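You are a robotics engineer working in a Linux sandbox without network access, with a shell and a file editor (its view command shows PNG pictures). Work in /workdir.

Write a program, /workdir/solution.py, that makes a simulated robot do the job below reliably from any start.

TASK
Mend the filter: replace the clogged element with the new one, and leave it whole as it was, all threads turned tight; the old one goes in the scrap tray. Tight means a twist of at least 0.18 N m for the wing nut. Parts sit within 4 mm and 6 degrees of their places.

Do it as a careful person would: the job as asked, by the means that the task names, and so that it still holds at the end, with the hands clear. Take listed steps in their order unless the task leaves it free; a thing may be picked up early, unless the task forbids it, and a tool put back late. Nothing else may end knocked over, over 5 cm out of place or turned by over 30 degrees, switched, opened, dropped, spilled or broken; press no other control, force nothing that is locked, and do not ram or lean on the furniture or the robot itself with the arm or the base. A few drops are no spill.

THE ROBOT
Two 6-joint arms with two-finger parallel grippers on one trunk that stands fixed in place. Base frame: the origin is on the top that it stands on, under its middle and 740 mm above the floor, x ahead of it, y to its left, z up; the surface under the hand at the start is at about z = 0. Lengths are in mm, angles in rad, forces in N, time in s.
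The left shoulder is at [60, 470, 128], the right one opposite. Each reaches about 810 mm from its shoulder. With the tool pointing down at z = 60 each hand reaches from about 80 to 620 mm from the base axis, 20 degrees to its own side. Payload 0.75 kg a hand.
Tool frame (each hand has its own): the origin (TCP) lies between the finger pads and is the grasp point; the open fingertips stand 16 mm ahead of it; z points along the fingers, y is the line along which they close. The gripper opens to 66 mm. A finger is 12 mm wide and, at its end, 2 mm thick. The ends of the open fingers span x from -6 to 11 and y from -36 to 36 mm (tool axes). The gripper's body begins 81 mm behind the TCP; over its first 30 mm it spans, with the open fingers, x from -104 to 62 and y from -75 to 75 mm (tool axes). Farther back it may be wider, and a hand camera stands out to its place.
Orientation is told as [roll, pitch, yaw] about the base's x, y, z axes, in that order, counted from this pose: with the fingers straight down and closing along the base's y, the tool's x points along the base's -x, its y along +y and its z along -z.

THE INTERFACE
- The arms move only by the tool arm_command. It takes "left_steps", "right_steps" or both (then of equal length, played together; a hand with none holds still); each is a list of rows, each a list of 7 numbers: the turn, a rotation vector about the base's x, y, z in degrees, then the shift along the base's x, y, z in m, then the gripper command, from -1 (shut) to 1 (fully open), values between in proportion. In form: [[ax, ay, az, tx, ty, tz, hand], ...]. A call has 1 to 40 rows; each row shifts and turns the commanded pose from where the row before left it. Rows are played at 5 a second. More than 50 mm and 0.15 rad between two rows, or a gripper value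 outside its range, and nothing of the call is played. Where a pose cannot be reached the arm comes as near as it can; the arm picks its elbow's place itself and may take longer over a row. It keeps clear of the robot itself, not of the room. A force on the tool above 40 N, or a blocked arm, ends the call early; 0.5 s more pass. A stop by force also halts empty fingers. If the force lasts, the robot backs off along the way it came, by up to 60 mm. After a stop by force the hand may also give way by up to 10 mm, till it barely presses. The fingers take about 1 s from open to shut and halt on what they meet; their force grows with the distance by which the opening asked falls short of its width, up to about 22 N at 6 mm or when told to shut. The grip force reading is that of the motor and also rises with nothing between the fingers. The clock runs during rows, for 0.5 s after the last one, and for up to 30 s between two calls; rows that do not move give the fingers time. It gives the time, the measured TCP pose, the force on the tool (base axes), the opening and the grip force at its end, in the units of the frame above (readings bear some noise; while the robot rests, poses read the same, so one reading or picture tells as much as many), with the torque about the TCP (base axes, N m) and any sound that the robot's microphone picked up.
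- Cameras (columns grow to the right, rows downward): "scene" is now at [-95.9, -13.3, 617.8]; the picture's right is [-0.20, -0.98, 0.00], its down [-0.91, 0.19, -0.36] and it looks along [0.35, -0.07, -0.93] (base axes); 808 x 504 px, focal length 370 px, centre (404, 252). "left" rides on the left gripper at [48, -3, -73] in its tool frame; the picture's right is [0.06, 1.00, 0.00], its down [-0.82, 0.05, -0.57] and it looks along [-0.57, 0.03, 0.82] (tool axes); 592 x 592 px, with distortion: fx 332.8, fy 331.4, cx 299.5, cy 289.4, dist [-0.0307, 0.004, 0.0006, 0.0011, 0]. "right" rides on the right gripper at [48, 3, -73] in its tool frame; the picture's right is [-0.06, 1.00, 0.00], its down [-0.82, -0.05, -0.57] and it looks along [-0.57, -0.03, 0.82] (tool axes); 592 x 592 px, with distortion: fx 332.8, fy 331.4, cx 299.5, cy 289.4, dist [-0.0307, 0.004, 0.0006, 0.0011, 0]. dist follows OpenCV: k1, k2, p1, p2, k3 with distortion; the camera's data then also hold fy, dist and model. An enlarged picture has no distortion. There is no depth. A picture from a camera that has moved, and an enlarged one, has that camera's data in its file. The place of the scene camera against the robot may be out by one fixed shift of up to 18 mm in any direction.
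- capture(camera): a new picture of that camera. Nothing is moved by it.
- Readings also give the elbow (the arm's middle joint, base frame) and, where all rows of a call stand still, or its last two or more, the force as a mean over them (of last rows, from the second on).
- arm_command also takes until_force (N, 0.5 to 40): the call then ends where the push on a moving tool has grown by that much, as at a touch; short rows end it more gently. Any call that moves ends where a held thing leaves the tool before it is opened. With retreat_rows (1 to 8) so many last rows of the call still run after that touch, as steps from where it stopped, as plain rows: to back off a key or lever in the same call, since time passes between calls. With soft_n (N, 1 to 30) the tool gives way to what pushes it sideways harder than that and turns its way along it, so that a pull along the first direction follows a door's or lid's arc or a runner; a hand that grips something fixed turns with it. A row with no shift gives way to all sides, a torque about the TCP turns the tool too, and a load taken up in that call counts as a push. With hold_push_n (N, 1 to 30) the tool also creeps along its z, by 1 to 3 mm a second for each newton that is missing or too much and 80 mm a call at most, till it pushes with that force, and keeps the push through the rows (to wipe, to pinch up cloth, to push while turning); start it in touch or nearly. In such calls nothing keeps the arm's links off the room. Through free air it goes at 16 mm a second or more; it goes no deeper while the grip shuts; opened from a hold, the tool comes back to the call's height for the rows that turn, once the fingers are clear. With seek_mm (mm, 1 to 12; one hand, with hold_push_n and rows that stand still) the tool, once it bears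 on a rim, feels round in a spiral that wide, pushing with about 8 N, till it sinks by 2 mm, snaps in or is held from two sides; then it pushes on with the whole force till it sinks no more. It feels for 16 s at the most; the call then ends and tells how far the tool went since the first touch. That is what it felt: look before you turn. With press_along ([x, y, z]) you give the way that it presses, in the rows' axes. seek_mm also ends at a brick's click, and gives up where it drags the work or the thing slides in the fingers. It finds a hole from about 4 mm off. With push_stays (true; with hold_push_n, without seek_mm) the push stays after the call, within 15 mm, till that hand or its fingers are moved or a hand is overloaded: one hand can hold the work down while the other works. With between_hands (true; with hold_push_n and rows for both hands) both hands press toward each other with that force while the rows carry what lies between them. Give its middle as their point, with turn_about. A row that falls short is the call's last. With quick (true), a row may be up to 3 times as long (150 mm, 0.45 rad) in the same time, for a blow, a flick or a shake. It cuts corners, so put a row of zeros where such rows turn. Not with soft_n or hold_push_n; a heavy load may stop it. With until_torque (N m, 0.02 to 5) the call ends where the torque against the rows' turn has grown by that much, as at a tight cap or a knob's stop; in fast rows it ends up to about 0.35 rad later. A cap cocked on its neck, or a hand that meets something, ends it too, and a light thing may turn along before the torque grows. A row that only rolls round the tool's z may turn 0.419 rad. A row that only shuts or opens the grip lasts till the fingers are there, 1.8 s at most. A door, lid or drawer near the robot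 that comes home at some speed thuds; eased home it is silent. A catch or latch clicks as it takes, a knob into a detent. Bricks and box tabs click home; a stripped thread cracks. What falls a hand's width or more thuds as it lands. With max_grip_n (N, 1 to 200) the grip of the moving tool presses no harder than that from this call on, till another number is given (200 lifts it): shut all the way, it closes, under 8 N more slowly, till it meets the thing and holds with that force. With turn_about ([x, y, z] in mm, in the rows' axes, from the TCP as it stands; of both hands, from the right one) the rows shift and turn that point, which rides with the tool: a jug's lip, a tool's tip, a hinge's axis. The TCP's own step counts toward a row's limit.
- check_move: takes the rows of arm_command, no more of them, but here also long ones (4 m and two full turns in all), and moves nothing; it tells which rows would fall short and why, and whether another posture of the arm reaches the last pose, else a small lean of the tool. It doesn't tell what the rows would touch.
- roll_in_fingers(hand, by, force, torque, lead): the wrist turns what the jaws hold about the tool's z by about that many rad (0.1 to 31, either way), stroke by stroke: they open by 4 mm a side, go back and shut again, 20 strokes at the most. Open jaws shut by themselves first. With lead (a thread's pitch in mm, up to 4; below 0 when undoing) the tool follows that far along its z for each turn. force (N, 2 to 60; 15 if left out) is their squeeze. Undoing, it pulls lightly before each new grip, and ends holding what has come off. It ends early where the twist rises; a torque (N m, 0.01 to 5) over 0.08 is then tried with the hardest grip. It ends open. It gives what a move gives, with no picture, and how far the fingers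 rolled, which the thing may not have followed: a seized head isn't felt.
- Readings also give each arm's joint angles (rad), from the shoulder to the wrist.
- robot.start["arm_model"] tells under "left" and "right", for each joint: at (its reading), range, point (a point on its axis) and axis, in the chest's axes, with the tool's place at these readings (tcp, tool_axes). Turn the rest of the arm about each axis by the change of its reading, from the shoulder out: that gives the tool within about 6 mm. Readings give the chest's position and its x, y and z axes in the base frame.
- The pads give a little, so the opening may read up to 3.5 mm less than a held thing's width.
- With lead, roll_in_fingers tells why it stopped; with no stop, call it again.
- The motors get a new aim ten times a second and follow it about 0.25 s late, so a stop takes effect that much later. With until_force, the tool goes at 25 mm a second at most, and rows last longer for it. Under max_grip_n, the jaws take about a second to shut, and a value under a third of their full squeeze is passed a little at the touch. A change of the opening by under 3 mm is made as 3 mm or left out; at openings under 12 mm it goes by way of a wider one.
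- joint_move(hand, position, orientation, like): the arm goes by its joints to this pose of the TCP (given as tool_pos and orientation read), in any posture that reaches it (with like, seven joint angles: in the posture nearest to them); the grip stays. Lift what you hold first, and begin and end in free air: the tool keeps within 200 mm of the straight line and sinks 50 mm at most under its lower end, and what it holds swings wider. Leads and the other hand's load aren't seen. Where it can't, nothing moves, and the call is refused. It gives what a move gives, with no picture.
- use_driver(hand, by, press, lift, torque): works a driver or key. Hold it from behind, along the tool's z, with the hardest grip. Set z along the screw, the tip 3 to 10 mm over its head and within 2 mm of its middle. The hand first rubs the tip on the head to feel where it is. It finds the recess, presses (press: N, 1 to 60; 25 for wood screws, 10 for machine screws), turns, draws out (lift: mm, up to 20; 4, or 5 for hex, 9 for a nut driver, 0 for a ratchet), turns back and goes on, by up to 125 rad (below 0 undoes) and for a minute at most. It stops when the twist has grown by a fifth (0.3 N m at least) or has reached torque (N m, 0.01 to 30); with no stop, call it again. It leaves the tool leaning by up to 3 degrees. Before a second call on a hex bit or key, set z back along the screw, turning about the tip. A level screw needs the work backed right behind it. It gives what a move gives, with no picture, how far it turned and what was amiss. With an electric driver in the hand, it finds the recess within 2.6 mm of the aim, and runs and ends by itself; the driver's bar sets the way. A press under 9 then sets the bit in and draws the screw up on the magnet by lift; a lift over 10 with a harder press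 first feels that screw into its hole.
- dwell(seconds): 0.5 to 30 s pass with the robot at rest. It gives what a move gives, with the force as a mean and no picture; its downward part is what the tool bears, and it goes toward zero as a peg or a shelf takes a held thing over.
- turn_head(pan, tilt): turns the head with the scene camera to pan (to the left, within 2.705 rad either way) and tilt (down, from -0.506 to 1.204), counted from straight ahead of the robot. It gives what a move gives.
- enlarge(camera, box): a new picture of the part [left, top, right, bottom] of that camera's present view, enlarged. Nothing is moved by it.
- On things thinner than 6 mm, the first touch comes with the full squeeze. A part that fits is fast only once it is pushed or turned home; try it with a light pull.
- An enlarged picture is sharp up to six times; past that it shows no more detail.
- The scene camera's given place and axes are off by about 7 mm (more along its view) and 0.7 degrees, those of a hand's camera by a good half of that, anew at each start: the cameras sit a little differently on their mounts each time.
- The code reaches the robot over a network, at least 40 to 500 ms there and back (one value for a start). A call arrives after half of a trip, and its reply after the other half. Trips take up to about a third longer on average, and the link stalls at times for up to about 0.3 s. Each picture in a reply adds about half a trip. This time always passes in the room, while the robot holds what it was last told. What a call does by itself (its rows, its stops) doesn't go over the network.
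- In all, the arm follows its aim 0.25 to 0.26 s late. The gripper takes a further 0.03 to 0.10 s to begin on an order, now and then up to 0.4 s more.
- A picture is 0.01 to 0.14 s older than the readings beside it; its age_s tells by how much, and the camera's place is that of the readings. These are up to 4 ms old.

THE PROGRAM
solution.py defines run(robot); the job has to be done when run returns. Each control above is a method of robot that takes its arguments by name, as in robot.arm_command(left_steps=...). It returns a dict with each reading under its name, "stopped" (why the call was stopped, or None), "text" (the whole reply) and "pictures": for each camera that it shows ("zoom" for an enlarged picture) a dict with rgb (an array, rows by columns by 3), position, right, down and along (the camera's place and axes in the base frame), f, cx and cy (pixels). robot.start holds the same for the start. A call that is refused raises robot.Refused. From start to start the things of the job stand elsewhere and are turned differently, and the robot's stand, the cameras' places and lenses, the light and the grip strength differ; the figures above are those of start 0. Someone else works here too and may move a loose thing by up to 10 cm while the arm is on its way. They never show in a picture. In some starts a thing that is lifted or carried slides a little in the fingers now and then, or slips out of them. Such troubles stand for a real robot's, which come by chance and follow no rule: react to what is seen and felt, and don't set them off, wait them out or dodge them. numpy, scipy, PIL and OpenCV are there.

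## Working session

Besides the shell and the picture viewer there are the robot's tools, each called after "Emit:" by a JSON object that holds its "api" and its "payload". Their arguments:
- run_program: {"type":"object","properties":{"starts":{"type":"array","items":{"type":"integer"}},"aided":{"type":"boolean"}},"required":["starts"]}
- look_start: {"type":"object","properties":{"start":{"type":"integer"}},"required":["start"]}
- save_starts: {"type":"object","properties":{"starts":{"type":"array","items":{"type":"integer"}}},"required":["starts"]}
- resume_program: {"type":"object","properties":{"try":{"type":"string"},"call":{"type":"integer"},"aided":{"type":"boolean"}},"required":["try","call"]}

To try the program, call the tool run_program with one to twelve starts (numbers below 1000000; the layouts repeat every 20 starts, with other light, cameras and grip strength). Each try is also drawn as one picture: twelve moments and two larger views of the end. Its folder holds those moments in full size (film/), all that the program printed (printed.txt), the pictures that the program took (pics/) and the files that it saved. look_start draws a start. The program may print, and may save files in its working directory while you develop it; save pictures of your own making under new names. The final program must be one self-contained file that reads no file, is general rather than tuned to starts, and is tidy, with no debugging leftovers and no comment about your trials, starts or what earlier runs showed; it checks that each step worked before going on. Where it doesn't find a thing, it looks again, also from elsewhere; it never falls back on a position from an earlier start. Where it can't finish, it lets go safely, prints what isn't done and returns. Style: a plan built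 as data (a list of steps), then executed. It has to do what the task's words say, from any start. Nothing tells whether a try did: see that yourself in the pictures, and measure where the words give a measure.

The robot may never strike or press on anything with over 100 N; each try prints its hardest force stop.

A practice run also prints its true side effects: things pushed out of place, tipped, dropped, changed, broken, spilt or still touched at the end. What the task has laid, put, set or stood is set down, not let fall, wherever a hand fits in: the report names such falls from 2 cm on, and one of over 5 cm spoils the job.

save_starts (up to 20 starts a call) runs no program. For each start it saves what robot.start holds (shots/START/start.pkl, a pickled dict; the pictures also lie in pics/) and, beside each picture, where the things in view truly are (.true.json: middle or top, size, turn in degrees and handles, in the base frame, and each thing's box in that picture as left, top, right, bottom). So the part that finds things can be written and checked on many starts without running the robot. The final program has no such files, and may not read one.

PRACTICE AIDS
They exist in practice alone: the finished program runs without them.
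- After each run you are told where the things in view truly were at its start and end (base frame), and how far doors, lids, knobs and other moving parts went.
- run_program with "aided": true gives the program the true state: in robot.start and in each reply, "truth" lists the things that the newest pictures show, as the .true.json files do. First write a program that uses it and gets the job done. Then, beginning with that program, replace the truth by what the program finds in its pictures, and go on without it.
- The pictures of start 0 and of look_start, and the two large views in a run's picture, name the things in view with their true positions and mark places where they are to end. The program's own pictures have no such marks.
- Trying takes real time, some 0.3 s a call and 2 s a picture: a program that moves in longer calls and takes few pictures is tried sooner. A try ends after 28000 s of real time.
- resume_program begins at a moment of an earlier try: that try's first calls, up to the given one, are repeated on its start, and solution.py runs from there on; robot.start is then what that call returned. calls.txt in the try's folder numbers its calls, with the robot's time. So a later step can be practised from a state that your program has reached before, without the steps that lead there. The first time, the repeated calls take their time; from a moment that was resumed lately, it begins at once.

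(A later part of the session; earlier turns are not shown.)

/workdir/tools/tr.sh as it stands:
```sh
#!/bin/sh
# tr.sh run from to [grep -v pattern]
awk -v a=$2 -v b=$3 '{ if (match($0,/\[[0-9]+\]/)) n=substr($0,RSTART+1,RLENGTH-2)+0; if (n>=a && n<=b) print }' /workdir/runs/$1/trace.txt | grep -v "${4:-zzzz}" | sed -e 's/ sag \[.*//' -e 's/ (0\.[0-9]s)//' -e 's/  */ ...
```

```bash
cd /workdir && W=230 sh tools/tr.sh 026_start56 0 40; echo; W=230 sh tools/tr.sh 026_start63 0 22; echo;  W=230 sh tools/tr.sh 026_start66 0 40
```

```text
get the hands' cameras ready
=== STEP 0 at call 0, t=0
 [2] 2s find_lens share 0.85 moved [-5.2 1. -1.1] at [ 203.6 -431.4 352.6] tilt [ 1.2 -0. ] yaw 45 
 [4] 4s find_lens share 0.84 moved [ 3. -0.9 0.3] at [212.5 431.3 354.5] tilt [ 0.3 -0.7] yaw -46 
look over the bench
=== STEP 1 at call 4, t=4.1
 [7] 6s search_table share 0.66 moved [-4.4 0.6 20.2] at [336.3 -24. 20.2] tilt [-0.7 -0.5] yaw 0 
 [10] 6s search_table share 0.98 moved [-33.8 -1.6 2. ] at [553.3 10.9 2. ] tilt [-0.6 -0.3] yaw 1 
 [12] 6s search_table share 0.73 moved [ 2.9 -2.7 -2.4] at [336.9 243.3 -2.4] tilt [-0.6 -0.6] yaw 1 
 [14] 6s search_table new element share 0.88 moved [ 1.9 -0.4 -6.7] at [ 182.3 -163.5 -6.6] tilt [-1.7 0.3] yaw -0 TRUE[14] [190.0, -188.0] z[0.0, 66.0] yaw-71.0 tilt0
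 [14] 6s search_table new element share 0.24 moved [ 0.2 1.6 -2.8] at [ 154.4 -140.1 24.8] tilt 90 yaw -40 TRUE[14] [190.0, -188.0] z[0.0, 66.0] yaw-71.0 tilt0
unscrew the wing nut
=== STEP 2 at call 14, t=5.5
 route wing nut [336.3 -24. 144. ] tilt 0 yaw 0 None ('right', 0, 90)
 [15] 15s cross miss [ 0.1 1.1 -1. ] r at [336.4 -22.9 227. ] yaw 90 J6 -0.56 o 66.0 F [-4.5 -6.1 -3.1] M [0.03, -0.07, -0.1] off [0. 0. 0.]
 [16] 15s pin share 0.14 moved [14.4 -7.4 4.1] at [350.6 -30.7 4.1] tilt [ 0. -0.6] yaw 2 
 the filter is not seen from the hand
 route wing nut [336.3 -24. 144. ] tilt 0 yaw 0 None ('right', 0, -90)
 [17] 24s cross miss [-1.6 -0.6 0.8] r at [334.7 -24.6 228.8] yaw -90 J6 2.58 o 66.0 F [-1.3 -3.6 -3.1] M [0.03, -0.11, 0.01] off [0. 0. 0.]
 [18] 24s pin share 0.90 moved [ 14.5 -22.1 3. ] at [351. -45.5 3. ] tilt [-0.2 -0.5] yaw 2 
 [18] 24s sight wing nut share 0.58 moved [ 0. -0.3 -1.5] at [336.3 -24.3 142.5] tilt [ 0. -0.1] yaw 0 TRUE[18] [350.0, -50.0] z[144.0, 168.0] yaw-90.0 tilt0
 [20] 27s settle miss [ 0.8 -0. -1.3] r at [337.1 -24. 190.7] yaw -89 J6 2.50 o 66.0 F [6.7 9. 3.6] M [-0.07, -0.01, -0.03] off [-13.4 23.7 -3.1]
 [21] 27s pin share 0.90 moved [ 0.1 -0.9 -0.6] at [336.5 -25.2 -0.6] tilt [-0.1 0.3] yaw 1 
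 [21] 27s sight wing nut share 0.65 moved [-0.2 0. 1.6] at [335.8 -23.9 144.1] tilt [ 1.5 -0.2] yaw -180 TRUE[21] [350.0, -50.0] z[144.0, 168.0] yaw-90.0 tilt0
 [25] 32s ease_to True miss [-0.1 -0.4 -2.4] r at [336.2 -24.3 160.1] yaw -90 J6 2.51 o 66.0 F [6.4 8.7 1.8] M [-0.02, 0.07, -0.05] off [-13.4 24. -2.5]
 [28] 35s settle miss [ 0.1 0.1 -0.3] r at [336.4 -23.8 162.2] yaw -90 J6 2.51 o 66.0 F [ 1.8 4.3 -1.5] M [-0.05, 0.0, -0.03] off [-13.4 24. -2.5]
 [29] 35s pin share 0.85 moved [-0.2 -0.2 -0.4] at [336.1 -24.1 -0.4] tilt [-0. -0.1] yaw 0 
 [29] 35s sight wing nut share 0.54 moved [-0.1 0.5 0.5] at [335.9 -23.4 144.6] tilt [ 1.2 -0. ] yaw -180 TRUE[29] [350.0, -50.0] z[144.0, 168.0] yaw-90.0 tilt0
 [29] 35s settle miss [ 0.3 0.5 -0.5] r at [336.6 -23.5 162.6] yaw -90 J6 2.51 o 66.0 F [ 1.8 4.3 -1.5] M [-0.05, 0.0, -0.03] off [-13.2 24.3 -2.1]
 [30] 35s pin share 0.87 moved [-0.1 -0. -0.2] at [336.2 -24. -0.2] tilt [0. 0.] yaw 0 
 [30] 35s sight wing nut share 0.55 moved [-0.2 0.5 -0.1] at [335.8 -23.6 144.6] tilt [1.4 0.3] yaw -180 TRUE[30] [350.0, -50.0] z[144.0, 168.0] yaw-90.0 tilt0
 [30] 35s settle miss [ 0.4 0.4 -0.3] r at [336.7 -23.5 162.8] yaw -90 J6 2.51 o 66.0 F [ 1.8 4.3 -1.5] M [-0.05, 0.0, -0.03] off [-13.1 24.3 -1.9]
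 [31] 38s opening r at [336.3 -23.6 163.6] yaw -90 J6 2.51 o 16.6 F [4.7 7.5 1.8] M [-0.26, 0.06, -0.12] off [-13.1 24.3 -1.9]
 [33] 42s roll 3.1 False r at [336.4 -25.1 164.1] yaw 90 J6 -0.63 o 16.6 F [-3.8 -5.2 -0.2] M [0.1, 0.05, -0.09] off [-13.1 24.3 -1.9]
 [34] 43s opening r at [335.6 -25.1 164.6] yaw 90 J6 -0.63 o 66.0 F [-1.3 -0.4 -0.4] M [-0.05, 0.02, -0.04] off [-13.1 24.3 -1.9]
 [35] 46s roll -3.1 False r at [336.2 -24.5 165.7] yaw -90 J6 2.51 o 66.0 F [2.8 3.8 2.1] M [-0.07, 0.01, 0.06] off [-13.1 24.3 -1.9]
 [36] 46s pin share 0.86 moved [-0.1 0.2 -0.1] at [336.2 -23.7 -0.1] tilt [-0. -0.] yaw 0 
 [36] 46s sight wing nut share 0.57 moved [-0.1 0.1 0. ] at [335.9 -23.8 144.6] tilt [1.2 0. ] yaw 180 TRUE[36] [350.0, -50.0] z[145.0, 168.0] yaw90.0 tilt0
 [38] 48s settle miss [ 1.1 -0.2 0.9] r at [337.4 -24.2 164. ] yaw -90 J6 2.51 o 66.0 F [-2.5 -3.3 -0.6] M [-0.03, -0.04, -0.05] off [-13. 24.1 -1.9]
 [39] 50s opening r at [336.5 -24.3 162.3] yaw -90 J6 2.51 o 16.6 F [-2.1 -2.3 1. ] M [0.04, -0.01, 0.0] off [-13. 24.1 -1.9]

get the hands' cameras ready
=== STEP 0 at call 0, t=0
 [2] 2s find_lens share 0.82 moved [2.4 1.3 0.8] at [ 211.1 -431.3 355. ] tilt [0.4 0.4] yaw 45 
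 [4] 5s find_lens share 0.87 moved [-3.4 4. 5.3] at [205.3 436.3 359.1] tilt [ 0.8 -1.2] yaw -45 
look over the bench
=== STEP 1 at call 4, t=4.9
 [7] 7s search_table share 0.75 moved [ 3.7 -0.6 2.1] at [164.5 -19.9 2.1] tilt [-0.3 0.3] yaw -0 
 [10] 7s search_table share 0.98 moved [-25.3 -8. -1.4] at [392. 43.2 -1.4] tilt [-0.2 0.4] yaw 10 
 [12] 7s search_table share 0.78 moved [ 3.6 -1.5 -5.2] at [167.2 246.9 -5.2] tilt [-0.3 0.6] yaw -0 
 [14] 7s search_table new element share 0.89 moved [-0. 0.7 -3.4] at [ 166.4 -219.2 -3.4] tilt [-0.5 0.7] yaw 1 TRUE[14] [151.0, -200.0] z[0.0, 66.0] yaw-95.0 tilt0
 [14] 7s search_table new element share 0.21 moved [ 0.2 0.3 -3.6] at [ 192.3 -239.5 23.7] tilt 90 yaw 142 TRUE[14] [151.0, -200.0] z[0.0, 66.0] yaw-95.0 tilt0
unscrew the wing nut
=== STEP 2 at call 14, t=6.9
 route wing nut [164.5 -19.9 144. ] tilt 0 yaw -0 None ('left', 0, -90)
 [15] 19s cross miss [-0.6 -1.3 -2.5] l at [163.9 -21.2 225.5] yaw -91 J6 -0.22 o 66.1 F [-1.4 8.4 -3.2] M [0.01, 0.05, 0.1] off [0. 0. 0.]
 [16] 19s pin share 0.13 moved [9.3 8.6 0.1] at [174.1 -10.1 0.1] tilt [-0.2 -1. ] yaw 1 
 the filter is not seen from the hand
 route wing nut [164.5 -19.9 144. ] tilt 0 yaw -0 None ('right', 0, 90)
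 [17] 26s cross miss [-6.6 1.5 5. ] l at [203.5 433.8 355. ] yaw -45 J6 -0.54 o 66.1 F [-2. -1.5 -3. ] M [0.02, -0.04, 0.15] off [0. 0. 0.]
 [18] 32s cross miss [-1.1 1. -2. ] r at [163.4 -18.9 226. ] yaw 89 J6 -0.22 o 66.1 F [-2.4 -8.4 -3.9] M [0.09, 0.05, -0.04] off [0. 0. 0.]
 [19] 32s pin share 0.89 moved [-12.3 25.7 4.8] at [153.3 7.1 4.9] tilt [-1. -1.1] yaw -2 
 [19] 32s sight wing nut share 0.60 moved [-0.3 0.2 -1.5] at [164.2 -19.6 142.5] tilt [-0.1 -0.1] yaw -0 TRUE[19] [150.0, 0.0] z[144.0, 168.0] yaw-90.0 tilt0
 [20] 35s settle miss [ 0.3 -0. 0.3] r at [164.8 -19.9 192.3] yaw 90 J6 -0.15 o 66.1 F [1.2 1.4 3. ] M [-0.05, 0.05, 0.1] off [ 15.4 -22.5 -4.6]
 [21] 35s pin share 0.91 moved [-0.9 0.3 -0.3] at [163.7 -19.2 -0.3] tilt [-0.1 -0.3] yaw -0 
 [21] 35s sight wing nut share 0.68 moved [-0.2 0.4 0.8] at [164.1 -19.5 143.3] tilt [0.8 0.1] yaw -0 TRUE[21] [150.0, 0.0] z[144.0, 168.0] yaw-90.0 tilt0

get the hands' cameras ready
=== STEP 0 at call 0, t=0
 [2] 1s find_lens share 0.86 moved [ 5.4 -0.5 0.7] at [ 215.4 -434. 355. ] tilt [0.3 1.3] yaw 44 
 [4] 3s find_lens share 0.84 moved [-4.1 -0.4 2.4] at [205.3 431.8 356.5] tilt [ 1. -0.4] yaw -45 
look over the bench
=== STEP 1 at call 4, t=3.4
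 [7] 5s search_table share 0.70 moved [5.4 0.2 6.1] at [250.3 38.3 6.1] tilt [-0.2 0.2] yaw 0 
 [10] 5s search_table share 0.96 moved [-29.4 -3.2 -0.5] at [517.5 62.1 -0.5] tilt [-0.1 0.2] yaw 1 
 [12] 5s search_table share 0.65 moved [ 4.3 -1.8 -4.5] at [251.5 305.5 -4.5] tilt [-0.2 0.1] yaw 0 
 [14] 5s search_table new element share 0.92 moved [ 0.1 0.6 -4. ] at [ 361.2 -148.8 -4. ] tilt [-0.7 0.4] yaw -4 TRUE[14] [357.0, -138.0] z[0.0, 66.0] yaw122.0 tilt0
 [14] 5s search_table new element share 0.44 moved [ 11.6 -3.4 -13.5] at [ 341.2 -141.8 14.2] tilt 90 yaw -19 TRUE[14] [357.0, -138.0] z[0.0, 66.0] yaw122.0 tilt0
unscrew the wing nut
=== STEP 2 at call 14, t=5.0
 route wing nut [250.3 38.3 144. ] tilt 0 yaw 0 None ('left', 0, -90)
 [15] 14s cross miss [-0.4 -0.8 -2.3] l at [249.9 37.5 225.7] yaw -90 J6 -0.42 o 66.0 F [-2.1 8.4 -4.5] M [-0.08, 0.01, 0.08] off [0. 0. 0.]
 [16] 14s pin share 0.93 moved [2. 0.8 0.1] at [254.5 37.8 0.1] tilt [-1.9 1.1] yaw 3 
 [16] 14s sight wing nut share 0.65 moved [-0.4 -0.8 -2.3] at [249.9 37.3 141.7] tilt [-0. 0.7] yaw -180 TRUE[16] [250.0, 50.0] z[144.0, 168.0] yaw-90.0 tilt0
 [17] 16s settle miss [0.4 0.7 0.2] l at [250.7 38.9 191.4] yaw -90 J6 -0.35 o 66.0 F [ 4.2 -8.2 2.5] M [0.03, 0.06, -0.08] off [ 2.9 -4. -0.1]
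 [18] 16s pin share 0.89 moved [-0.4 -0.1 -0.1] at [249.9 37.8 -0.1] tilt [0. 0.3] yaw -0 
 [18] 16s sight wing nut share 0.58 moved [ 0. -0.7 1. ] at [250.5 37.5 142.8] tilt [-1. 0.4] yaw 0 TRUE[18] [250.0, 50.0] z[144.0, 168.0] yaw-90.0 tilt0
 [22] 21s ease_to True miss [ 0.7 -0.3 -1.4] l at [250.9 37.9 159.9] yaw -90 J6 -0.35 o 66.0 F [-0.2 0.4 1.6] M [0.08, -0.01, -0.09] off [ 3.2 -4.5 -0. ]
 [22] 21s settle miss [ 0.7 -0.3 -1.4] l at [250.9 37.9 159.9] yaw -90 J6 -0.35 o 66.0 F [-0.2 0.4 1.6] M [0.08, -0.01, -0.09] off [ 3.2 -4.5 -0. ]
 [23] 21s pin share 0.84 moved [ 0. 0.1 -0.7] at [250.3 38.5 -0.7] tilt [ 0. -0.1] yaw -0 
 [23] 21s sight wing nut share 0.52 moved [-0.2 -0.7 0.1] at [250. 37.5 142.9] tilt [0.3 0.4] yaw -179 TRUE[23] [250.0, 50.0] z[144.0, 168.0] yaw-90.0 tilt0
 [23] 21s settle miss [ 0.6 -0.3 -0.8] l at [250.9 38. 160.6] yaw -90 J6 -0.35 o 66.0 F [-0.2 0.4 1.6] M [0.08, -0.01, -0.09] off [ 3.2 -4.4 0.7]
 [24] 21s pin share 0.84 moved [-0. -0.1 0.1] at [250.3 38.2 0.1] tilt [-0. 0.] yaw 0 
 [24] 21s sight wing nut share 0.52 moved [-0. -0.6 0.1] at [250.1 37.6 143. ] tilt [0.8 0.3] yaw 180 TRUE[24] [250.0, 50.0] z[144.0, 168.0] yaw-90.0 tilt0
 [24] 21s settle miss [ 0.7 -0.2 -1. ] l at [251. 38. 160.5] yaw -90 J6 -0.35 o 66.0 F [-0.2 0.4 1.6] M [0.08, -0.01, -0.09] off [ 3.3 -4.4 0.6]
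 [25] 24s opening l at [250.3 38.6 157.3] yaw -90 J6 -0.35 o 32.5 F [ 0.3 -2.2 3.4] M [0.1, -0.04, -0.13] off [ 3.3 -4.4 0.6]
 the fingers did not shut on the wing nut
 [26] 25s opening l at [250.6 39.7 156.8] yaw -90 J6 -0.34 o 44.4 F [-1.1 3. -0.1] M [-0.07, 0.04, -0.08] off [ 3.3 -4.4 0.6]
 [28] 28s opening l at [250.2 39.3 196.1] yaw -90 J6 -0.35 o 66.0 F [ 0.1 0.1 -3.1] M [-0.07, -0.05, 0.07] off [ 3.3 -4.4 0.6]
 route wing nut [250.3 38.3 143. ] tilt 0 yaw 180 None ('left', 0, -90)
 [29] 32s cross miss [ 0.1 -1. -3. ] l at [250.4 37.2 210. ] yaw -90 J6 -0.36 o 66.0 F [-2.4 7.4 -2.4] M [-0.07, -0.01, -0.03] off [ 3.3 -4.4 0.6]
 [30] 32s pin share 0.93 moved [ 0.1 -0.3 1.2] at [250.4 37.9 1.2] tilt [-0. 0.1] yaw 0 
 [30] 32s sight wing nut share 0.60 moved [ 0. -0.6 -0.5] at [250.4 37.5 142.5] tilt [-0.4 0.4] yaw 0 TRUE[30] [250.0, 50.0] z[144.0, 168.0] yaw-90.0 tilt0
 [31] 34s settle miss [-1. 0.4 1.8] l at [249.3 38.6 193.8] yaw -90 J6 -0.35 o 66.0 F [ 3.5 -8.7 2.3] M [0.08, -0.01, -0.09] off [ 3.3 -4.2 -0.7]
 [32] 34s pin share 0.90 moved [-0. 0.3 -0.4] at [250.2 38.6 -0.4] tilt [0. 0.] yaw 0 
 [32] 34s sight wing nut share 0.58 moved [-0. -0.6 0.5] at [250. 37.6 143. ] tilt [1.1 0.4] yaw 180 TRUE[32] [250.0, 50.0] z[144.0, 168.0] yaw-90.0 tilt0
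 [36] 39s ease_to True miss [ 0.1 0.1 -1.4] l at [250.3 38.3 160.1] yaw -90 J6 -0.35 o 66.0 F [ 0. -1.3 1.9] M [0.08, 0.0, 0.02] off [ 3.3 -4.6 -0.2]
 [36] 39s settle miss [ 0.1 0.1 -1.4] l at [250.3 38.3 160.1] yaw -90 J6 -0.35 o 66.0 F [ 0. -1.3 1.9] M [0.08, 0.0, 0.02] off [ 3.3 -4.6 -0.2]
 [37] 39s pin share 0.84 moved [ 0. 0. -0.8] at [250.2 38.4 -0.8] tilt [ 0. -0.1] yaw 0 
 [37] 39s sight wing nut share 0.52 moved [-0. -0.4 0.3] at [250.1 37.8 143.2] tilt [0.7 0.2] yaw 180 TRUE[37] [250.0, 50.0] z[144.0, 168.0] yaw-90.0 tilt0
 [37] 39s settle miss [-0. 0.2 -0.8] l at [250.3 38.5 160.9] yaw -90 J6 -0.35 o 66.0 F [ 0. -1.3 1.9] M [0.08, 0.0, 0.02] off [ 3.3 -4.4 0.6]
 [38] 39s pin share 0.84 moved [ 0. -0.1 0.1] at [250.3 38.2 0.1] tilt [-0. 0.] yaw 0 
 [38] 39s sight wing nut share 0.52 moved [-0. -0.6 -0.2] at [250.1 37.6 143. ] tilt [0.8 0.3] yaw 180 TRUE[38] [250.0, 50.0] z[144.0, 168.0] yaw-90.0 tilt0
 [38] 39s settle miss [-0. 0.3 -0.7] l at [250.3 38.5 160.8] yaw -90 J6 -0.35 o 66.0 F [ 0. -1.3 1.9] M [0.08, 0.0, 0.02] off [ 3.3 -4.4 0.5]
 [39] 42s opening l at [250.1 39.5 160.2] yaw -90 J6 -0.35 o 16.7 F [-2.2 1.5 2.2] M [-0.07, -0.08, 0.04] off [ 3.3 -4.4 0.5]
```

```bash
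cd /workdir && grep -n STOP runs/026_start56/trace.txt | cut -c1-300; echo; W=230 sh tools/tr.sh 026_start63 165 200; echo;  W=230 sh tools/tr.sh 026_start72 335 375
```

```text
139:    [151] STOP stopped in row 3 (right hand): the held thing left the tool; the commanded pose is now the measured one | [] [349.0, -49.4, 185.8] [-4.0, -5.1, -2.1] [0.06, 0.03, 0.07]
159:    [174] STOP stopped in row 21 (right hand): the held thing left the tool; the commanded pose is now the measured one | ['heard: thud'] [336.5, -191.7, 184.1] [2.0, 2.5, 1.9] [-0.08, -0.01, 0.02]
191:    [200] STOP stopped in row 10 (right hand): the force on the tool changed by as much as was asked; the commanded pose now lies on the row's line, as far along as the tool got | [] [170.9, -47.7, 72.3] [0.9, -0.4, -0.7] [0.17, 0.04, 0.01]
192:    [201] STOP stopped in row 3 (right hand): the force on the tool changed by as much as was asked; the commanded pose now lies on the row's line, as far along as the tool got | [] [171.0, -47.7, 72.2] [0.9, -0.8, -1.5] [0.18, 0.0, -0.03]
218:    [221] STOP stopped in row 9 (right hand): the force on the tool changed by as much as was asked; the commanded pose now lies on the row's line, as far along as the tool got | [] [273.4, -283.4, 19.5] [0.1, -0.9, 1.2] [0.06, -0.1, -0.02]
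219:    [222] STOP stopped in row 4 (right hand): the force on the tool changed by as much as was asked; the commanded pose now lies on the row's line, as far along as the tool got | [] [274.3, -282.6, 19.5] [1.8, 1.8, 0.4] [0.01, -0.07, -0.02]
248:    [245] STOP stopped in row 11 (left hand): the force on the tool changed by as much as was asked; the commanded pose now lies on the row's line, as far along as the tool got | [] [347.9, 211.2, 75.7] [-1.3, 0.5, 1.2] [-0.1, -0.18, 0.04]
249:    [246] STOP stopped in row 3 (left hand): the force on the tool changed by as much as was asked; the commanded pose now lies on the row's line, as far along as the tool got | [] [350.1, 208.6, 76.0] [-0.1, 1.0, 0.0] [-0.11, -0.12, -0.04]
481:    [517] STOP stopped in row 7 (right hand): the force on the tool passed its limit at 40 N (the readings are from after the stop); the commanded pose is now the measured one | ['stops so far: 1, the hardest at 40 N'] [349.8, -49.5, 175.9] [1.3, 2.4, 1.0] [-0.03, 0.12, -0.04]
549:    [590] STOP stopped in row 13 (right hand): the torque grew by the amount asked; the commanded pose is now the measured one | ['stops so far: 1, the hardest at 40 N'] [348.7, -49.7, 164.8] [2.0, 3.9, 3.5] [-0.16, 0.04, -0.11]

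 [165] STOP row 10 (left hand): UF | [] [-25.4, 143.2, 68.6] [1.2, 3.7, -1.7] [-0.09, -0.03, -0.09]
 [166] STOP row 3 (left hand): UF | [] [-25.5, 143.5, 68.6] [-0.2, -2.9, -0.7] [0.06, -0.08, -0.03]
 [166] 297s touch_down True l at [-18.6 121.9 70.7] yaw -135 J6 -0.43 o 33.6 F [-0.2 -2.9 -0.7] M [0.06, -0.08, -0.03] load [-17.8 121.8 -0.5] [-1.4 -0.3] off [ 6.9 -21.6 2.1]
 [167] 299s opening l at [-18.8 122.1 70.6] yaw -135 J6 -0.43 o 65.5 F [ 0. -3.2 0.6] M [0.0, -0.05, -0.03] load [-18.1 122.2 -0.6] [-1.3 -0.4] off [ 6.9 -21.6 2.1]
 [170] 302s sight cover share 0.76 moved [-0.7 -1.1 0.7] at [-20.2 120.4 0.7] tilt [ 0.2 -0.1] yaw -61 TRUE[170] [-36.0, 144.0] z[0.0, 68.0] yaw-150.0 tilt0
take the spring off
=== STEP 4 at call 170, t=301.9
 route spring [164.5 -19.9 106. ] tilt 0 yaw -0 None ('left', 0, -75)
 [171] 307s cross miss [ 1.5 0.2 -0.1] l at [165.9 -19.6 212.9] yaw -75 J6 0.07 o 65.5 F [-1.6 7.5 -2.5] M [0.03, -0.03, -0.09] off [ 6.9 -21.6 1.5]
 [172] 307s pin share 0.95 moved [-0.3 -0.5 -0.2] at [164.2 -19.6 -0.2] tilt [-0.1 -0.6] yaw 0 
 [172] 307s sight spring share 0.89 moved [-0.2 -0. -0.6] at [164.3 -19.9 105.4] tilt [-0. -0.4] yaw 7 TRUE[172] [150.0, 0.0] z[106.0, 122.0] yaw-90.0 tilt0
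 [173] 310s settle miss [ 0.7 -0.6 -1.4] l at [165.2 -20.5 145.9] yaw -75 J6 0.11 o 65.5 F [ 0.4 -0.6 2.9] M [0.1, -0.03, -0.06] off [ 7.4 -19.6 1.6]
 [174] 310s pin share 0.97 moved [ 0.4 0.6 -1.1] at [165. -19.3 -1.1] tilt [-0.1 0. ] yaw -1 
 [174] 310s sight spring share 0.89 moved [-0.1 -0.2 0.1] at [164.4 -20. 105.5] tilt [ 0.2 -0.3] yaw 3 TRUE[174] [150.0, 0.0] z[106.0, 122.0] yaw-90.0 tilt0
 [177] 315s ease_to True miss [ 0.6 -0.4 -0.8] l at [165. -20.3 123.2] yaw -75 J6 0.10 o 65.5 F [ 0.3 -1. 2.3] M [0.09, -0.03, -0.1] off [ 7.1 -20.3 2.8]
 [177] 315s settle miss [ 0.6 -0.4 -0.8] l at [165. -20.3 123.2] yaw -75 J6 0.10 o 65.5 F [ 0.3 -1. 2.3] M [0.09, -0.03, -0.1] off [ 7.1 -20.3 2.8]
 [178] 315s pin share 0.96 moved [-0.3 -0.1 -0.2] at [164. -20. -0.2] tilt [0.1 0. ] yaw -1 
 [178] 315s sight spring share 0.84 moved [-0.1 -0.3 -0.1] at [164.4 -20.2 105.4] tilt [-0.2 -0.1] yaw 2 TRUE[178] [150.0, 0.0] z[106.0, 122.0] yaw-90.0 tilt0
 [178] 315s settle miss [ 0.8 -0.3 -0.5] l at [165.3 -20.2 123.4] yaw -75 J6 0.10 o 65.5 F [ 0.3 -1. 2.3] M [0.09, -0.03, -0.1] off [ 7.4 -20.2 3. ]
 [179] 322s opening l at [158.6 -21.9 121.2] yaw -75 J6 0.11 o 38.0 F [-2. 1. 0.4] M [-0.15, 0.08, 0.07] off [ 7.4 -20.2 3. ]
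 the fingers did not shut on the spring
 [180] 324s opening l at [164.9 -20.2 121.3] yaw -74 J6 0.11 o 49.9 F [-0.3 1.9 3.9] M [-0.07, 0.08, -0.04] off [ 7.4 -20.2 3. ]
 [182] 327s opening l at [165.4 -20.5 161. ] yaw -74 J6 0.09 o 65.8 F [-0.3 -2.2 -3.3] M [0.05, -0.03, 0.12] off [ 7.4 -20.2 3. ]
 route spring [164.5 -19.9 105.4] tilt 0 yaw 2 None ('left', 0, -75)
 [183] 331s cross miss [ 0.5 0.4 -0.3] l at [165. -19.5 212.7] yaw -75 J6 0.07 o 65.8 F [-0.6 8.8 -4.7] M [-0.06, -0.06, 0.12] off [ 7.4 -20.2 3. ]
 [184] 331s pin share 0.94 moved [-0. -0.5 1.5] at [164.5 -20.2 1.5] tilt [ 0. -0.1] yaw 1 
 [184] 331s sight spring share 0.94 moved [-1.3 -0.1 0.2] at [163.1 -19.9 105.6] tilt [ 0. -0.3] yaw -3 TRUE[184] [149.0, 0.0] z[106.0, 122.0] yaw-93.0 tilt0
 [185] 334s settle miss [ 1.3 0.5 -0.7] l at [165.8 -19.4 146.9] yaw -75 J6 0.11 o 65.8 F [-0.1 -1.3 2.5] M [0.07, -0.03, -0.06] off [ 7.4 -19.5 1.5]
 [186] 334s pin share 0.95 moved [ 0.1 0.6 -0.8] at [164.7 -19.4 -0.8] tilt [-0.1 0.1] yaw -1 
 [186] 334s sight spring share 0.92 moved [-1.3 -0.3 -0. ] at [163.1 -20.1 105.6] tilt [ 0.5 -0.2] yaw -2 TRUE[186] [149.0, 0.0] z[106.0, 122.0] yaw-93.0 tilt0
 [189] 339s ease_to True miss [-0.1 -1. -0.9] l at [164.4 -20.9 123.1] yaw -75 J6 0.10 o 65.8 F [-0.2 -1.2 3.5] M [0.07, 0.01, 0.0] off [ 7.4 -20.2 2.3]
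 [191] 342s settle miss [-0.3 0.2 0.2] l at [164.2 -19.7 124.2] yaw -75 J6 0.10 o 65.8 F [-0.7 -0.6 -2.5] M [0.07, 0.0, 0.05] off [ 7.4 -20.2 2.3]
 [192] 342s pin share 0.94 moved [-0.2 0.2 -1. ] at [164.1 -19.7 -1. ] tilt [0.1 0. ] yaw -1 
 [192] 342s sight spring share 0.85 moved [-1.2 -0.4 -0.3] at [163.2 -20.3 105.3] tilt [ 0. -0.3] yaw -1 TRUE[192] [149.0, 0.0] z[106.0, 122.0] yaw-93.0 tilt0
 [192] 342s settle miss [-0.2 -0.1 1.4] l at [164.3 -20. 125.2] yaw -75 J6 0.10 o 65.8 F [-0.7 -0.6 -2.5] M [0.07, 0.0, 0.05] off [ 7.5 -20.5 3.3]
 [193] 344s opening l at [164.4 -20.6 128.4] yaw -75 J6 0.10 o 27.8 F [-0.7 1. -0.8] M [0.01, -0.03, 0.03] off [ 7.5 -20.5 3.3]
 [195] 347s see_load spring share 0.76 moved [ 0.2 -0.3 -1.7] at [ 1. -0.3 21.4] tilt [-0.5 -0.1] yaw -73 TRUE[195] [149.0, 1.0] z[171.0, 187.0] yaw-94.0 tilt0
 [195] 347s see_load spring share 0.83 moved [-0.1 -0.2 -1.4] at [ 1.3 -0.2 21.7] tilt [-4.5 -0.1] yaw -73 TRUE[195] [149.0, 1.0] z[171.0, 187.0] yaw-94.0 tilt0
 landing {'onward': True} (array([160., 120., 0.]), 0, -90)
 [196] 352s cross miss [ 0.6 -1.4 -1.2] l at [160.9 117.6 100.3] yaw -90 J6 -0.19 o 27.8 F [0.4 0.4 0.7] M [-0.06, -0.01, -0.06] load [160.7 118.6 78.9] [-0.3 -0.5] off [ 7.5 -20.5 3.3]
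 [197] 352s see_load spring share 0.70 moved [ 0. 0.1 -0.1] at [ 1. -0.1 21.3] tilt [-0.4 -0.5] yaw -74 TRUE[197] [145.0, 138.0] z[78.0, 94.0] yaw-107.0 tilt1
 [197] 352s see_load spring share 0.71 moved [ 0.2 -0.2 -1.9] at [ 1.1 -0.1 21.3] tilt [-0.5 -0.8] yaw -74 TRUE[197] [145.0, 138.0] z[78.0, 94.0] yaw-107.0 tilt1
 [198] 355s settle miss [ 0.8 -0.9 1.1] l at [161. 118.1 36.5] yaw -90 J6 -0.17 o 27.8 F [-0.1 -0.7 2.1] M [0.08, 0.07, -0.06] load [160.9 119.1 15.2] [-0.7 -0.3] off [ 7.5 -20.5 3.3]
 [199] STOP row 10 (left hand): UF | [] [153.1, 140.3, 19.0] [-0.6, -0.4, -0.7] [-0.07, -0.06, 0.03]
 [200] STOP row 3 (left hand): UF | [] [152.8, 140.4, 18.9] [-0.3, -0.1, -1.0] [-0.08, -0.02, 0.03]
 [200] 359s touch_down True l at [160.3 119.9 22.2] yaw -89 J6 -0.16 o 27.8 F [-0.3 -0.1 -1. ] M [-0.08, -0.02, 0.03] load [160.1 121. 0.9] [-0.5 -0.5] off [ 7.5 -20.5 3.3]

 [336] 550s settle miss [-0.3 0. -0.3] r at [180.9 -3.4 183.2] yaw 75 J6 -0.06 o 33.3 F [-3.3 -9.7 -5.1] M [-0.05, -0.03, -0.05] load [180.9 -2.8 113.7] [0.1 0. ] off [-18.4 -6.4 0.8]
 [337] 550s pin share 0.96 moved [0.4 1.9 2. ] at [181.8 0.4 2. ] tilt [-0.1 -1.1] yaw 1 
 [337] 550s see_load cover share 0.78 moved [-0. 0. -0.1] at [-0.8 0. 69.4] tilt [ 0.3 -0. ] yaw 77 TRUE[337] [200.0, -1.0] z[112.0, 181.0] yaw-90.0 tilt1
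 [337] 550s see_load cover share 0.79 moved [-0.1 -0. 0.3] at [-0.8 0. 69.4] tilt [ 0.2 -0. ] yaw 79 TRUE[337] [200.0, -1.0] z[112.0, 181.0] yaw-90.0 tilt1
 [340] 554s settle miss [ 0.3 -0.1 -0.2] r at [181.5 -3.4 183.1] yaw 75 J6 -0.06 o 33.3 F [-0.8 -1.3 -0.9] M [0.06, -0.06, -0.09] load [181.6 -2.9 113.8] [ 0. -0.1] off [-18.6 -6.2 -1.2]
 [341] 554s pin share 0.84 moved [ 0.4 -2.4 2.4] at [181.9 -2.8 2.4] tilt [-0.2 -2. ] yaw 1 
 [341] 554s see_load cover share 0.77 moved [ 0. -0. 0.1] at [-0.7 -0. 69.5] tilt [0.1 0. ] yaw 77 TRUE[341] [200.0, -1.0] z[114.0, 183.0] yaw-90.0 tilt1
 [341] 554s see_load cover share 0.76 moved [-0.1 -0. 0.4] at [-0.7 -0. 69.5] tilt [0.1 0. ] yaw 77 TRUE[341] [200.0, -1.0] z[114.0, 183.0] yaw-90.0 tilt1
 [345] 560s settle miss [ 0.1 -0.2 0.1] r at [181.3 -3.6 183.6] yaw 75 J6 -0.07 o 33.3 F [-2.6 -7.7 -5. ] M [-0.06, -0.07, 0.06] load [181.1 -2.8 114.1] [ 0.3 -0.3] off [-18.6 0.1 -3.7]
 [346] 560s pin share 0.93 moved [ 0.1 -1.1 -0.2] at [181.5 -3.2 -0.2] tilt [-0.1 -0.6] yaw 1 
 [346] 560s see_load cover share 0.78 moved [-0.1 -0.1 -0.1] at [-1. -0.2 69.4] tilt [0.5 0.1] yaw 77 TRUE[346] [200.0, -6.0] z[116.0, 188.0] yaw-90.0 tilt3
 [346] 560s see_load cover share 0.79 moved [-0.2 -0.1 0.4] at [-1. -0.1 69.5] tilt [0.4 0.1] yaw 79 TRUE[346] [200.0, -6.0] z[116.0, 188.0] yaw-90.0 tilt3
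 [350] 566s settle miss [-1. 0.6 1.3] r at [180.2 -2.7 184.7] yaw 75 J6 -0.07 o 33.3 F [0.5 1.5 0.4] M [0.01, -0.03, -0.07] load [180.3 -2.3 115.3] [ 0.1 -0. ] off [-18.7 2.4 -3.5]
 [353] 571s ease_to False miss [ 1.7 -1.9 37.1] r at [182.9 -5.2 178.5] yaw 75 J6 -0.07 o 33.3 F [ 2.4 1.7 13.5] M [-0.04, 0.14, 0.12] load [183.4 -3.4 109.1] [-0.3 -1.2] off [-18.7 2.4 -3.5]
 [354] STOP None | ['the right tool went since the first touch: [1.7, -5.7, -6.7]'] [203.0, -13.3, 175.1] [-2.7, -1.7, 4.9] [0.09, 0.06, 0.07]
 [355] 590s ease_to False miss [ 4.4 -7. 30.3] r at [185.6 -10.3 171.7] yaw 74 J6 -0.05 o 32.6 F [ -5.5 -14.3 6.6] M [0.04, 0.3, 0.15] load [185.9 -9.8 102.3] [-0.1 -0.1] off [-18.7 2.4 -3.5]
 [356] 590s pin share 0.95 moved [ 0.1 3. -3.1] at [181.3 -2.9 -3.1] tilt [0.1 2.5] yaw 1 
 [356] 590s see_load cover share 0.25 moved [-8.6 0.1 -8.2] at [-9.5 0.1 61.2] tilt [ 0.2 -0.2] yaw 76 TRUE[356] [206.0, -8.0] z[97.0, 193.0] yaw-78.0 tilt17
 [356] 590s see_load cover share 0.79 moved [-7. 0.2 -4.6] at [-16.6 0.6 63.3] tilt [15.2 -0.6] yaw 76 TRUE[356] [206.0, -8.0] z[97.0, 193.0] yaw-78.0 tilt17
 [358] 593s pin share 0.94 moved [-0. 0.5 0.5] at [181.1 -3.2 0.5] tilt [0.2 0.7] yaw 1 
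 [358] 593s see_load cover share 0.62 moved [-0. -0.2 -0.1] at [-16.8 0.1 63.2] tilt [15.4 -0.2] yaw 77 TRUE[358] [207.0, -11.0] z[142.0, 236.0] yaw-78.0 tilt16
 [358] 593s see_load cover share 0.62 moved [-7.1 -0.1 -4.7] at [-16.8 0.1 63.2] tilt [15.4 -0.2] yaw 75 TRUE[358] [207.0, -11.0] z[142.0, 236.0] yaw-78.0 tilt16
 the arm does not reach so far
 landing {'onward': True} (array([ 100., -200., 0.]), 0, 75)
 [361] 601s cross miss [ 2.9 -4.4 -3.2] r at [ 100.9 -211.8 150.4] yaw 74 J6 0.06 o 32.6 F [ 0.4 2. -4.3] M [0.02, -0.07, -0.01] load [ 105. -196.1 87.1] [ -3.7 -14.5] off [-19.2 -7.6 -1.7]
 [362] 601s see_load cover share 0.71 moved [-0.5 0.2 0.3] at [-17.5 0.4 63.4] tilt [15.8 -0.5] yaw 77 TRUE[362] [120.0, -202.0] z[76.0, 168.0] yaw-79.0 tilt15
 [362] 601s see_load cover share 0.72 moved [-7.5 0.1 -4.4] at [-17.4 0.4 63.4] tilt [15.7 -0.5] yaw 76 TRUE[362] [120.0, -202.0] z[76.0, 168.0] yaw-79.0 tilt15
 [363] 603s settle miss [-3.5 1.6 2. ] r at [ 94.4 -206.2 90. ] yaw 74 J6 0.08 o 32.6 F [1.1 1.4 0.4] M [-0.03, -0.02, 0.07] load [ 97.9 -189. 26.7] [ -3.2 -15.5] off [-19.2 -7.6 -1.7]
 [364] STOP row 13 (right hand): UF | [] [115.2, -196.8, 72.2] [-0.4, 0.0, -2.0] [0.04, -0.04, 0.02]
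 [365] STOP row 5 (right hand): UF | [] [115.2, -194.6, 71.0] [0.0, -0.5, -2.4] [0.02, -0.03, -0.01]
 [366] STOP row 5 (right hand): UF | [] [115.7, -194.4, 69.4] [-0.7, -1.2, -1.3] [0.05, -0.07, -0.1]
 [367] STOP row 5 (right hand): UF | [] [116.5, -194.8, 66.3] [-0.2, 0.7, -1.3] [-0.08, -0.04, -0.07]
 [368] 614s touch_down True r at [ 97.5 -202.9 64.8] yaw 74 J6 0.09 o 32.3 F [-0.3 5.5 -0.5] M [-0.06, 0.06, -0.01] load [ 102.2 -185.1 1.7] [ -4.2 -16.1] off [-19.2 -7.6 -1.7]
 [369] 616s opening r at [ 98.3 -203.4 65. ] yaw 74 J6 0.09 o 66.0 F [1.6 4.6 0.3] M [-0.04, 0.04, 0.01] load [ 103.2 -185.6 2. ] [ -4.4 -16. ] off [-19.2 -7.6 -1.7]
 [372] 619s sight cover share 0.82 moved [2.2 4.7 0.4] at [ 99.3 -199.9 0.4] tilt [-0. -0.3] yaw 0 TRUE[372] [118.0, -197.0] z[0.0, 68.0] yaw-80.0 tilt0
 route cover [ 99.3 -200.3 0. ] tilt 0 yaw 0 [181.3 -2.9 76. ] ('right', 0, 75)
 [373] 624s cross miss [-1.5 -0.2 4.3] r at [ 97.8 -200.5 127.3] yaw 75 J6 0.05 o 66.0 F [-1.7 -4.4 -2.2] M [0.03, -0.05, -0.08] off [-19.2 -7.6 -2. ]
 [374] 624s sight cover share 0.87 moved [ 0.3 -0.3 -0. ] at [ 99.5 -200.4 -0. ] tilt [ 0.1 -0.2] yaw 2 TRUE[374] [118.0, -197.0] z[0.0, 68.0] yaw-80.0 tilt0
 [375] 626s settle miss [-0.6 1.4 1.6] r at [ 99. -199.2 95.6] yaw 75 J6 0.06 o 66.0 F [0.3 1.9 1.3] M [-0.06, 0.08, 0.01] off [-19.2 -7.6 -2. ]
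```

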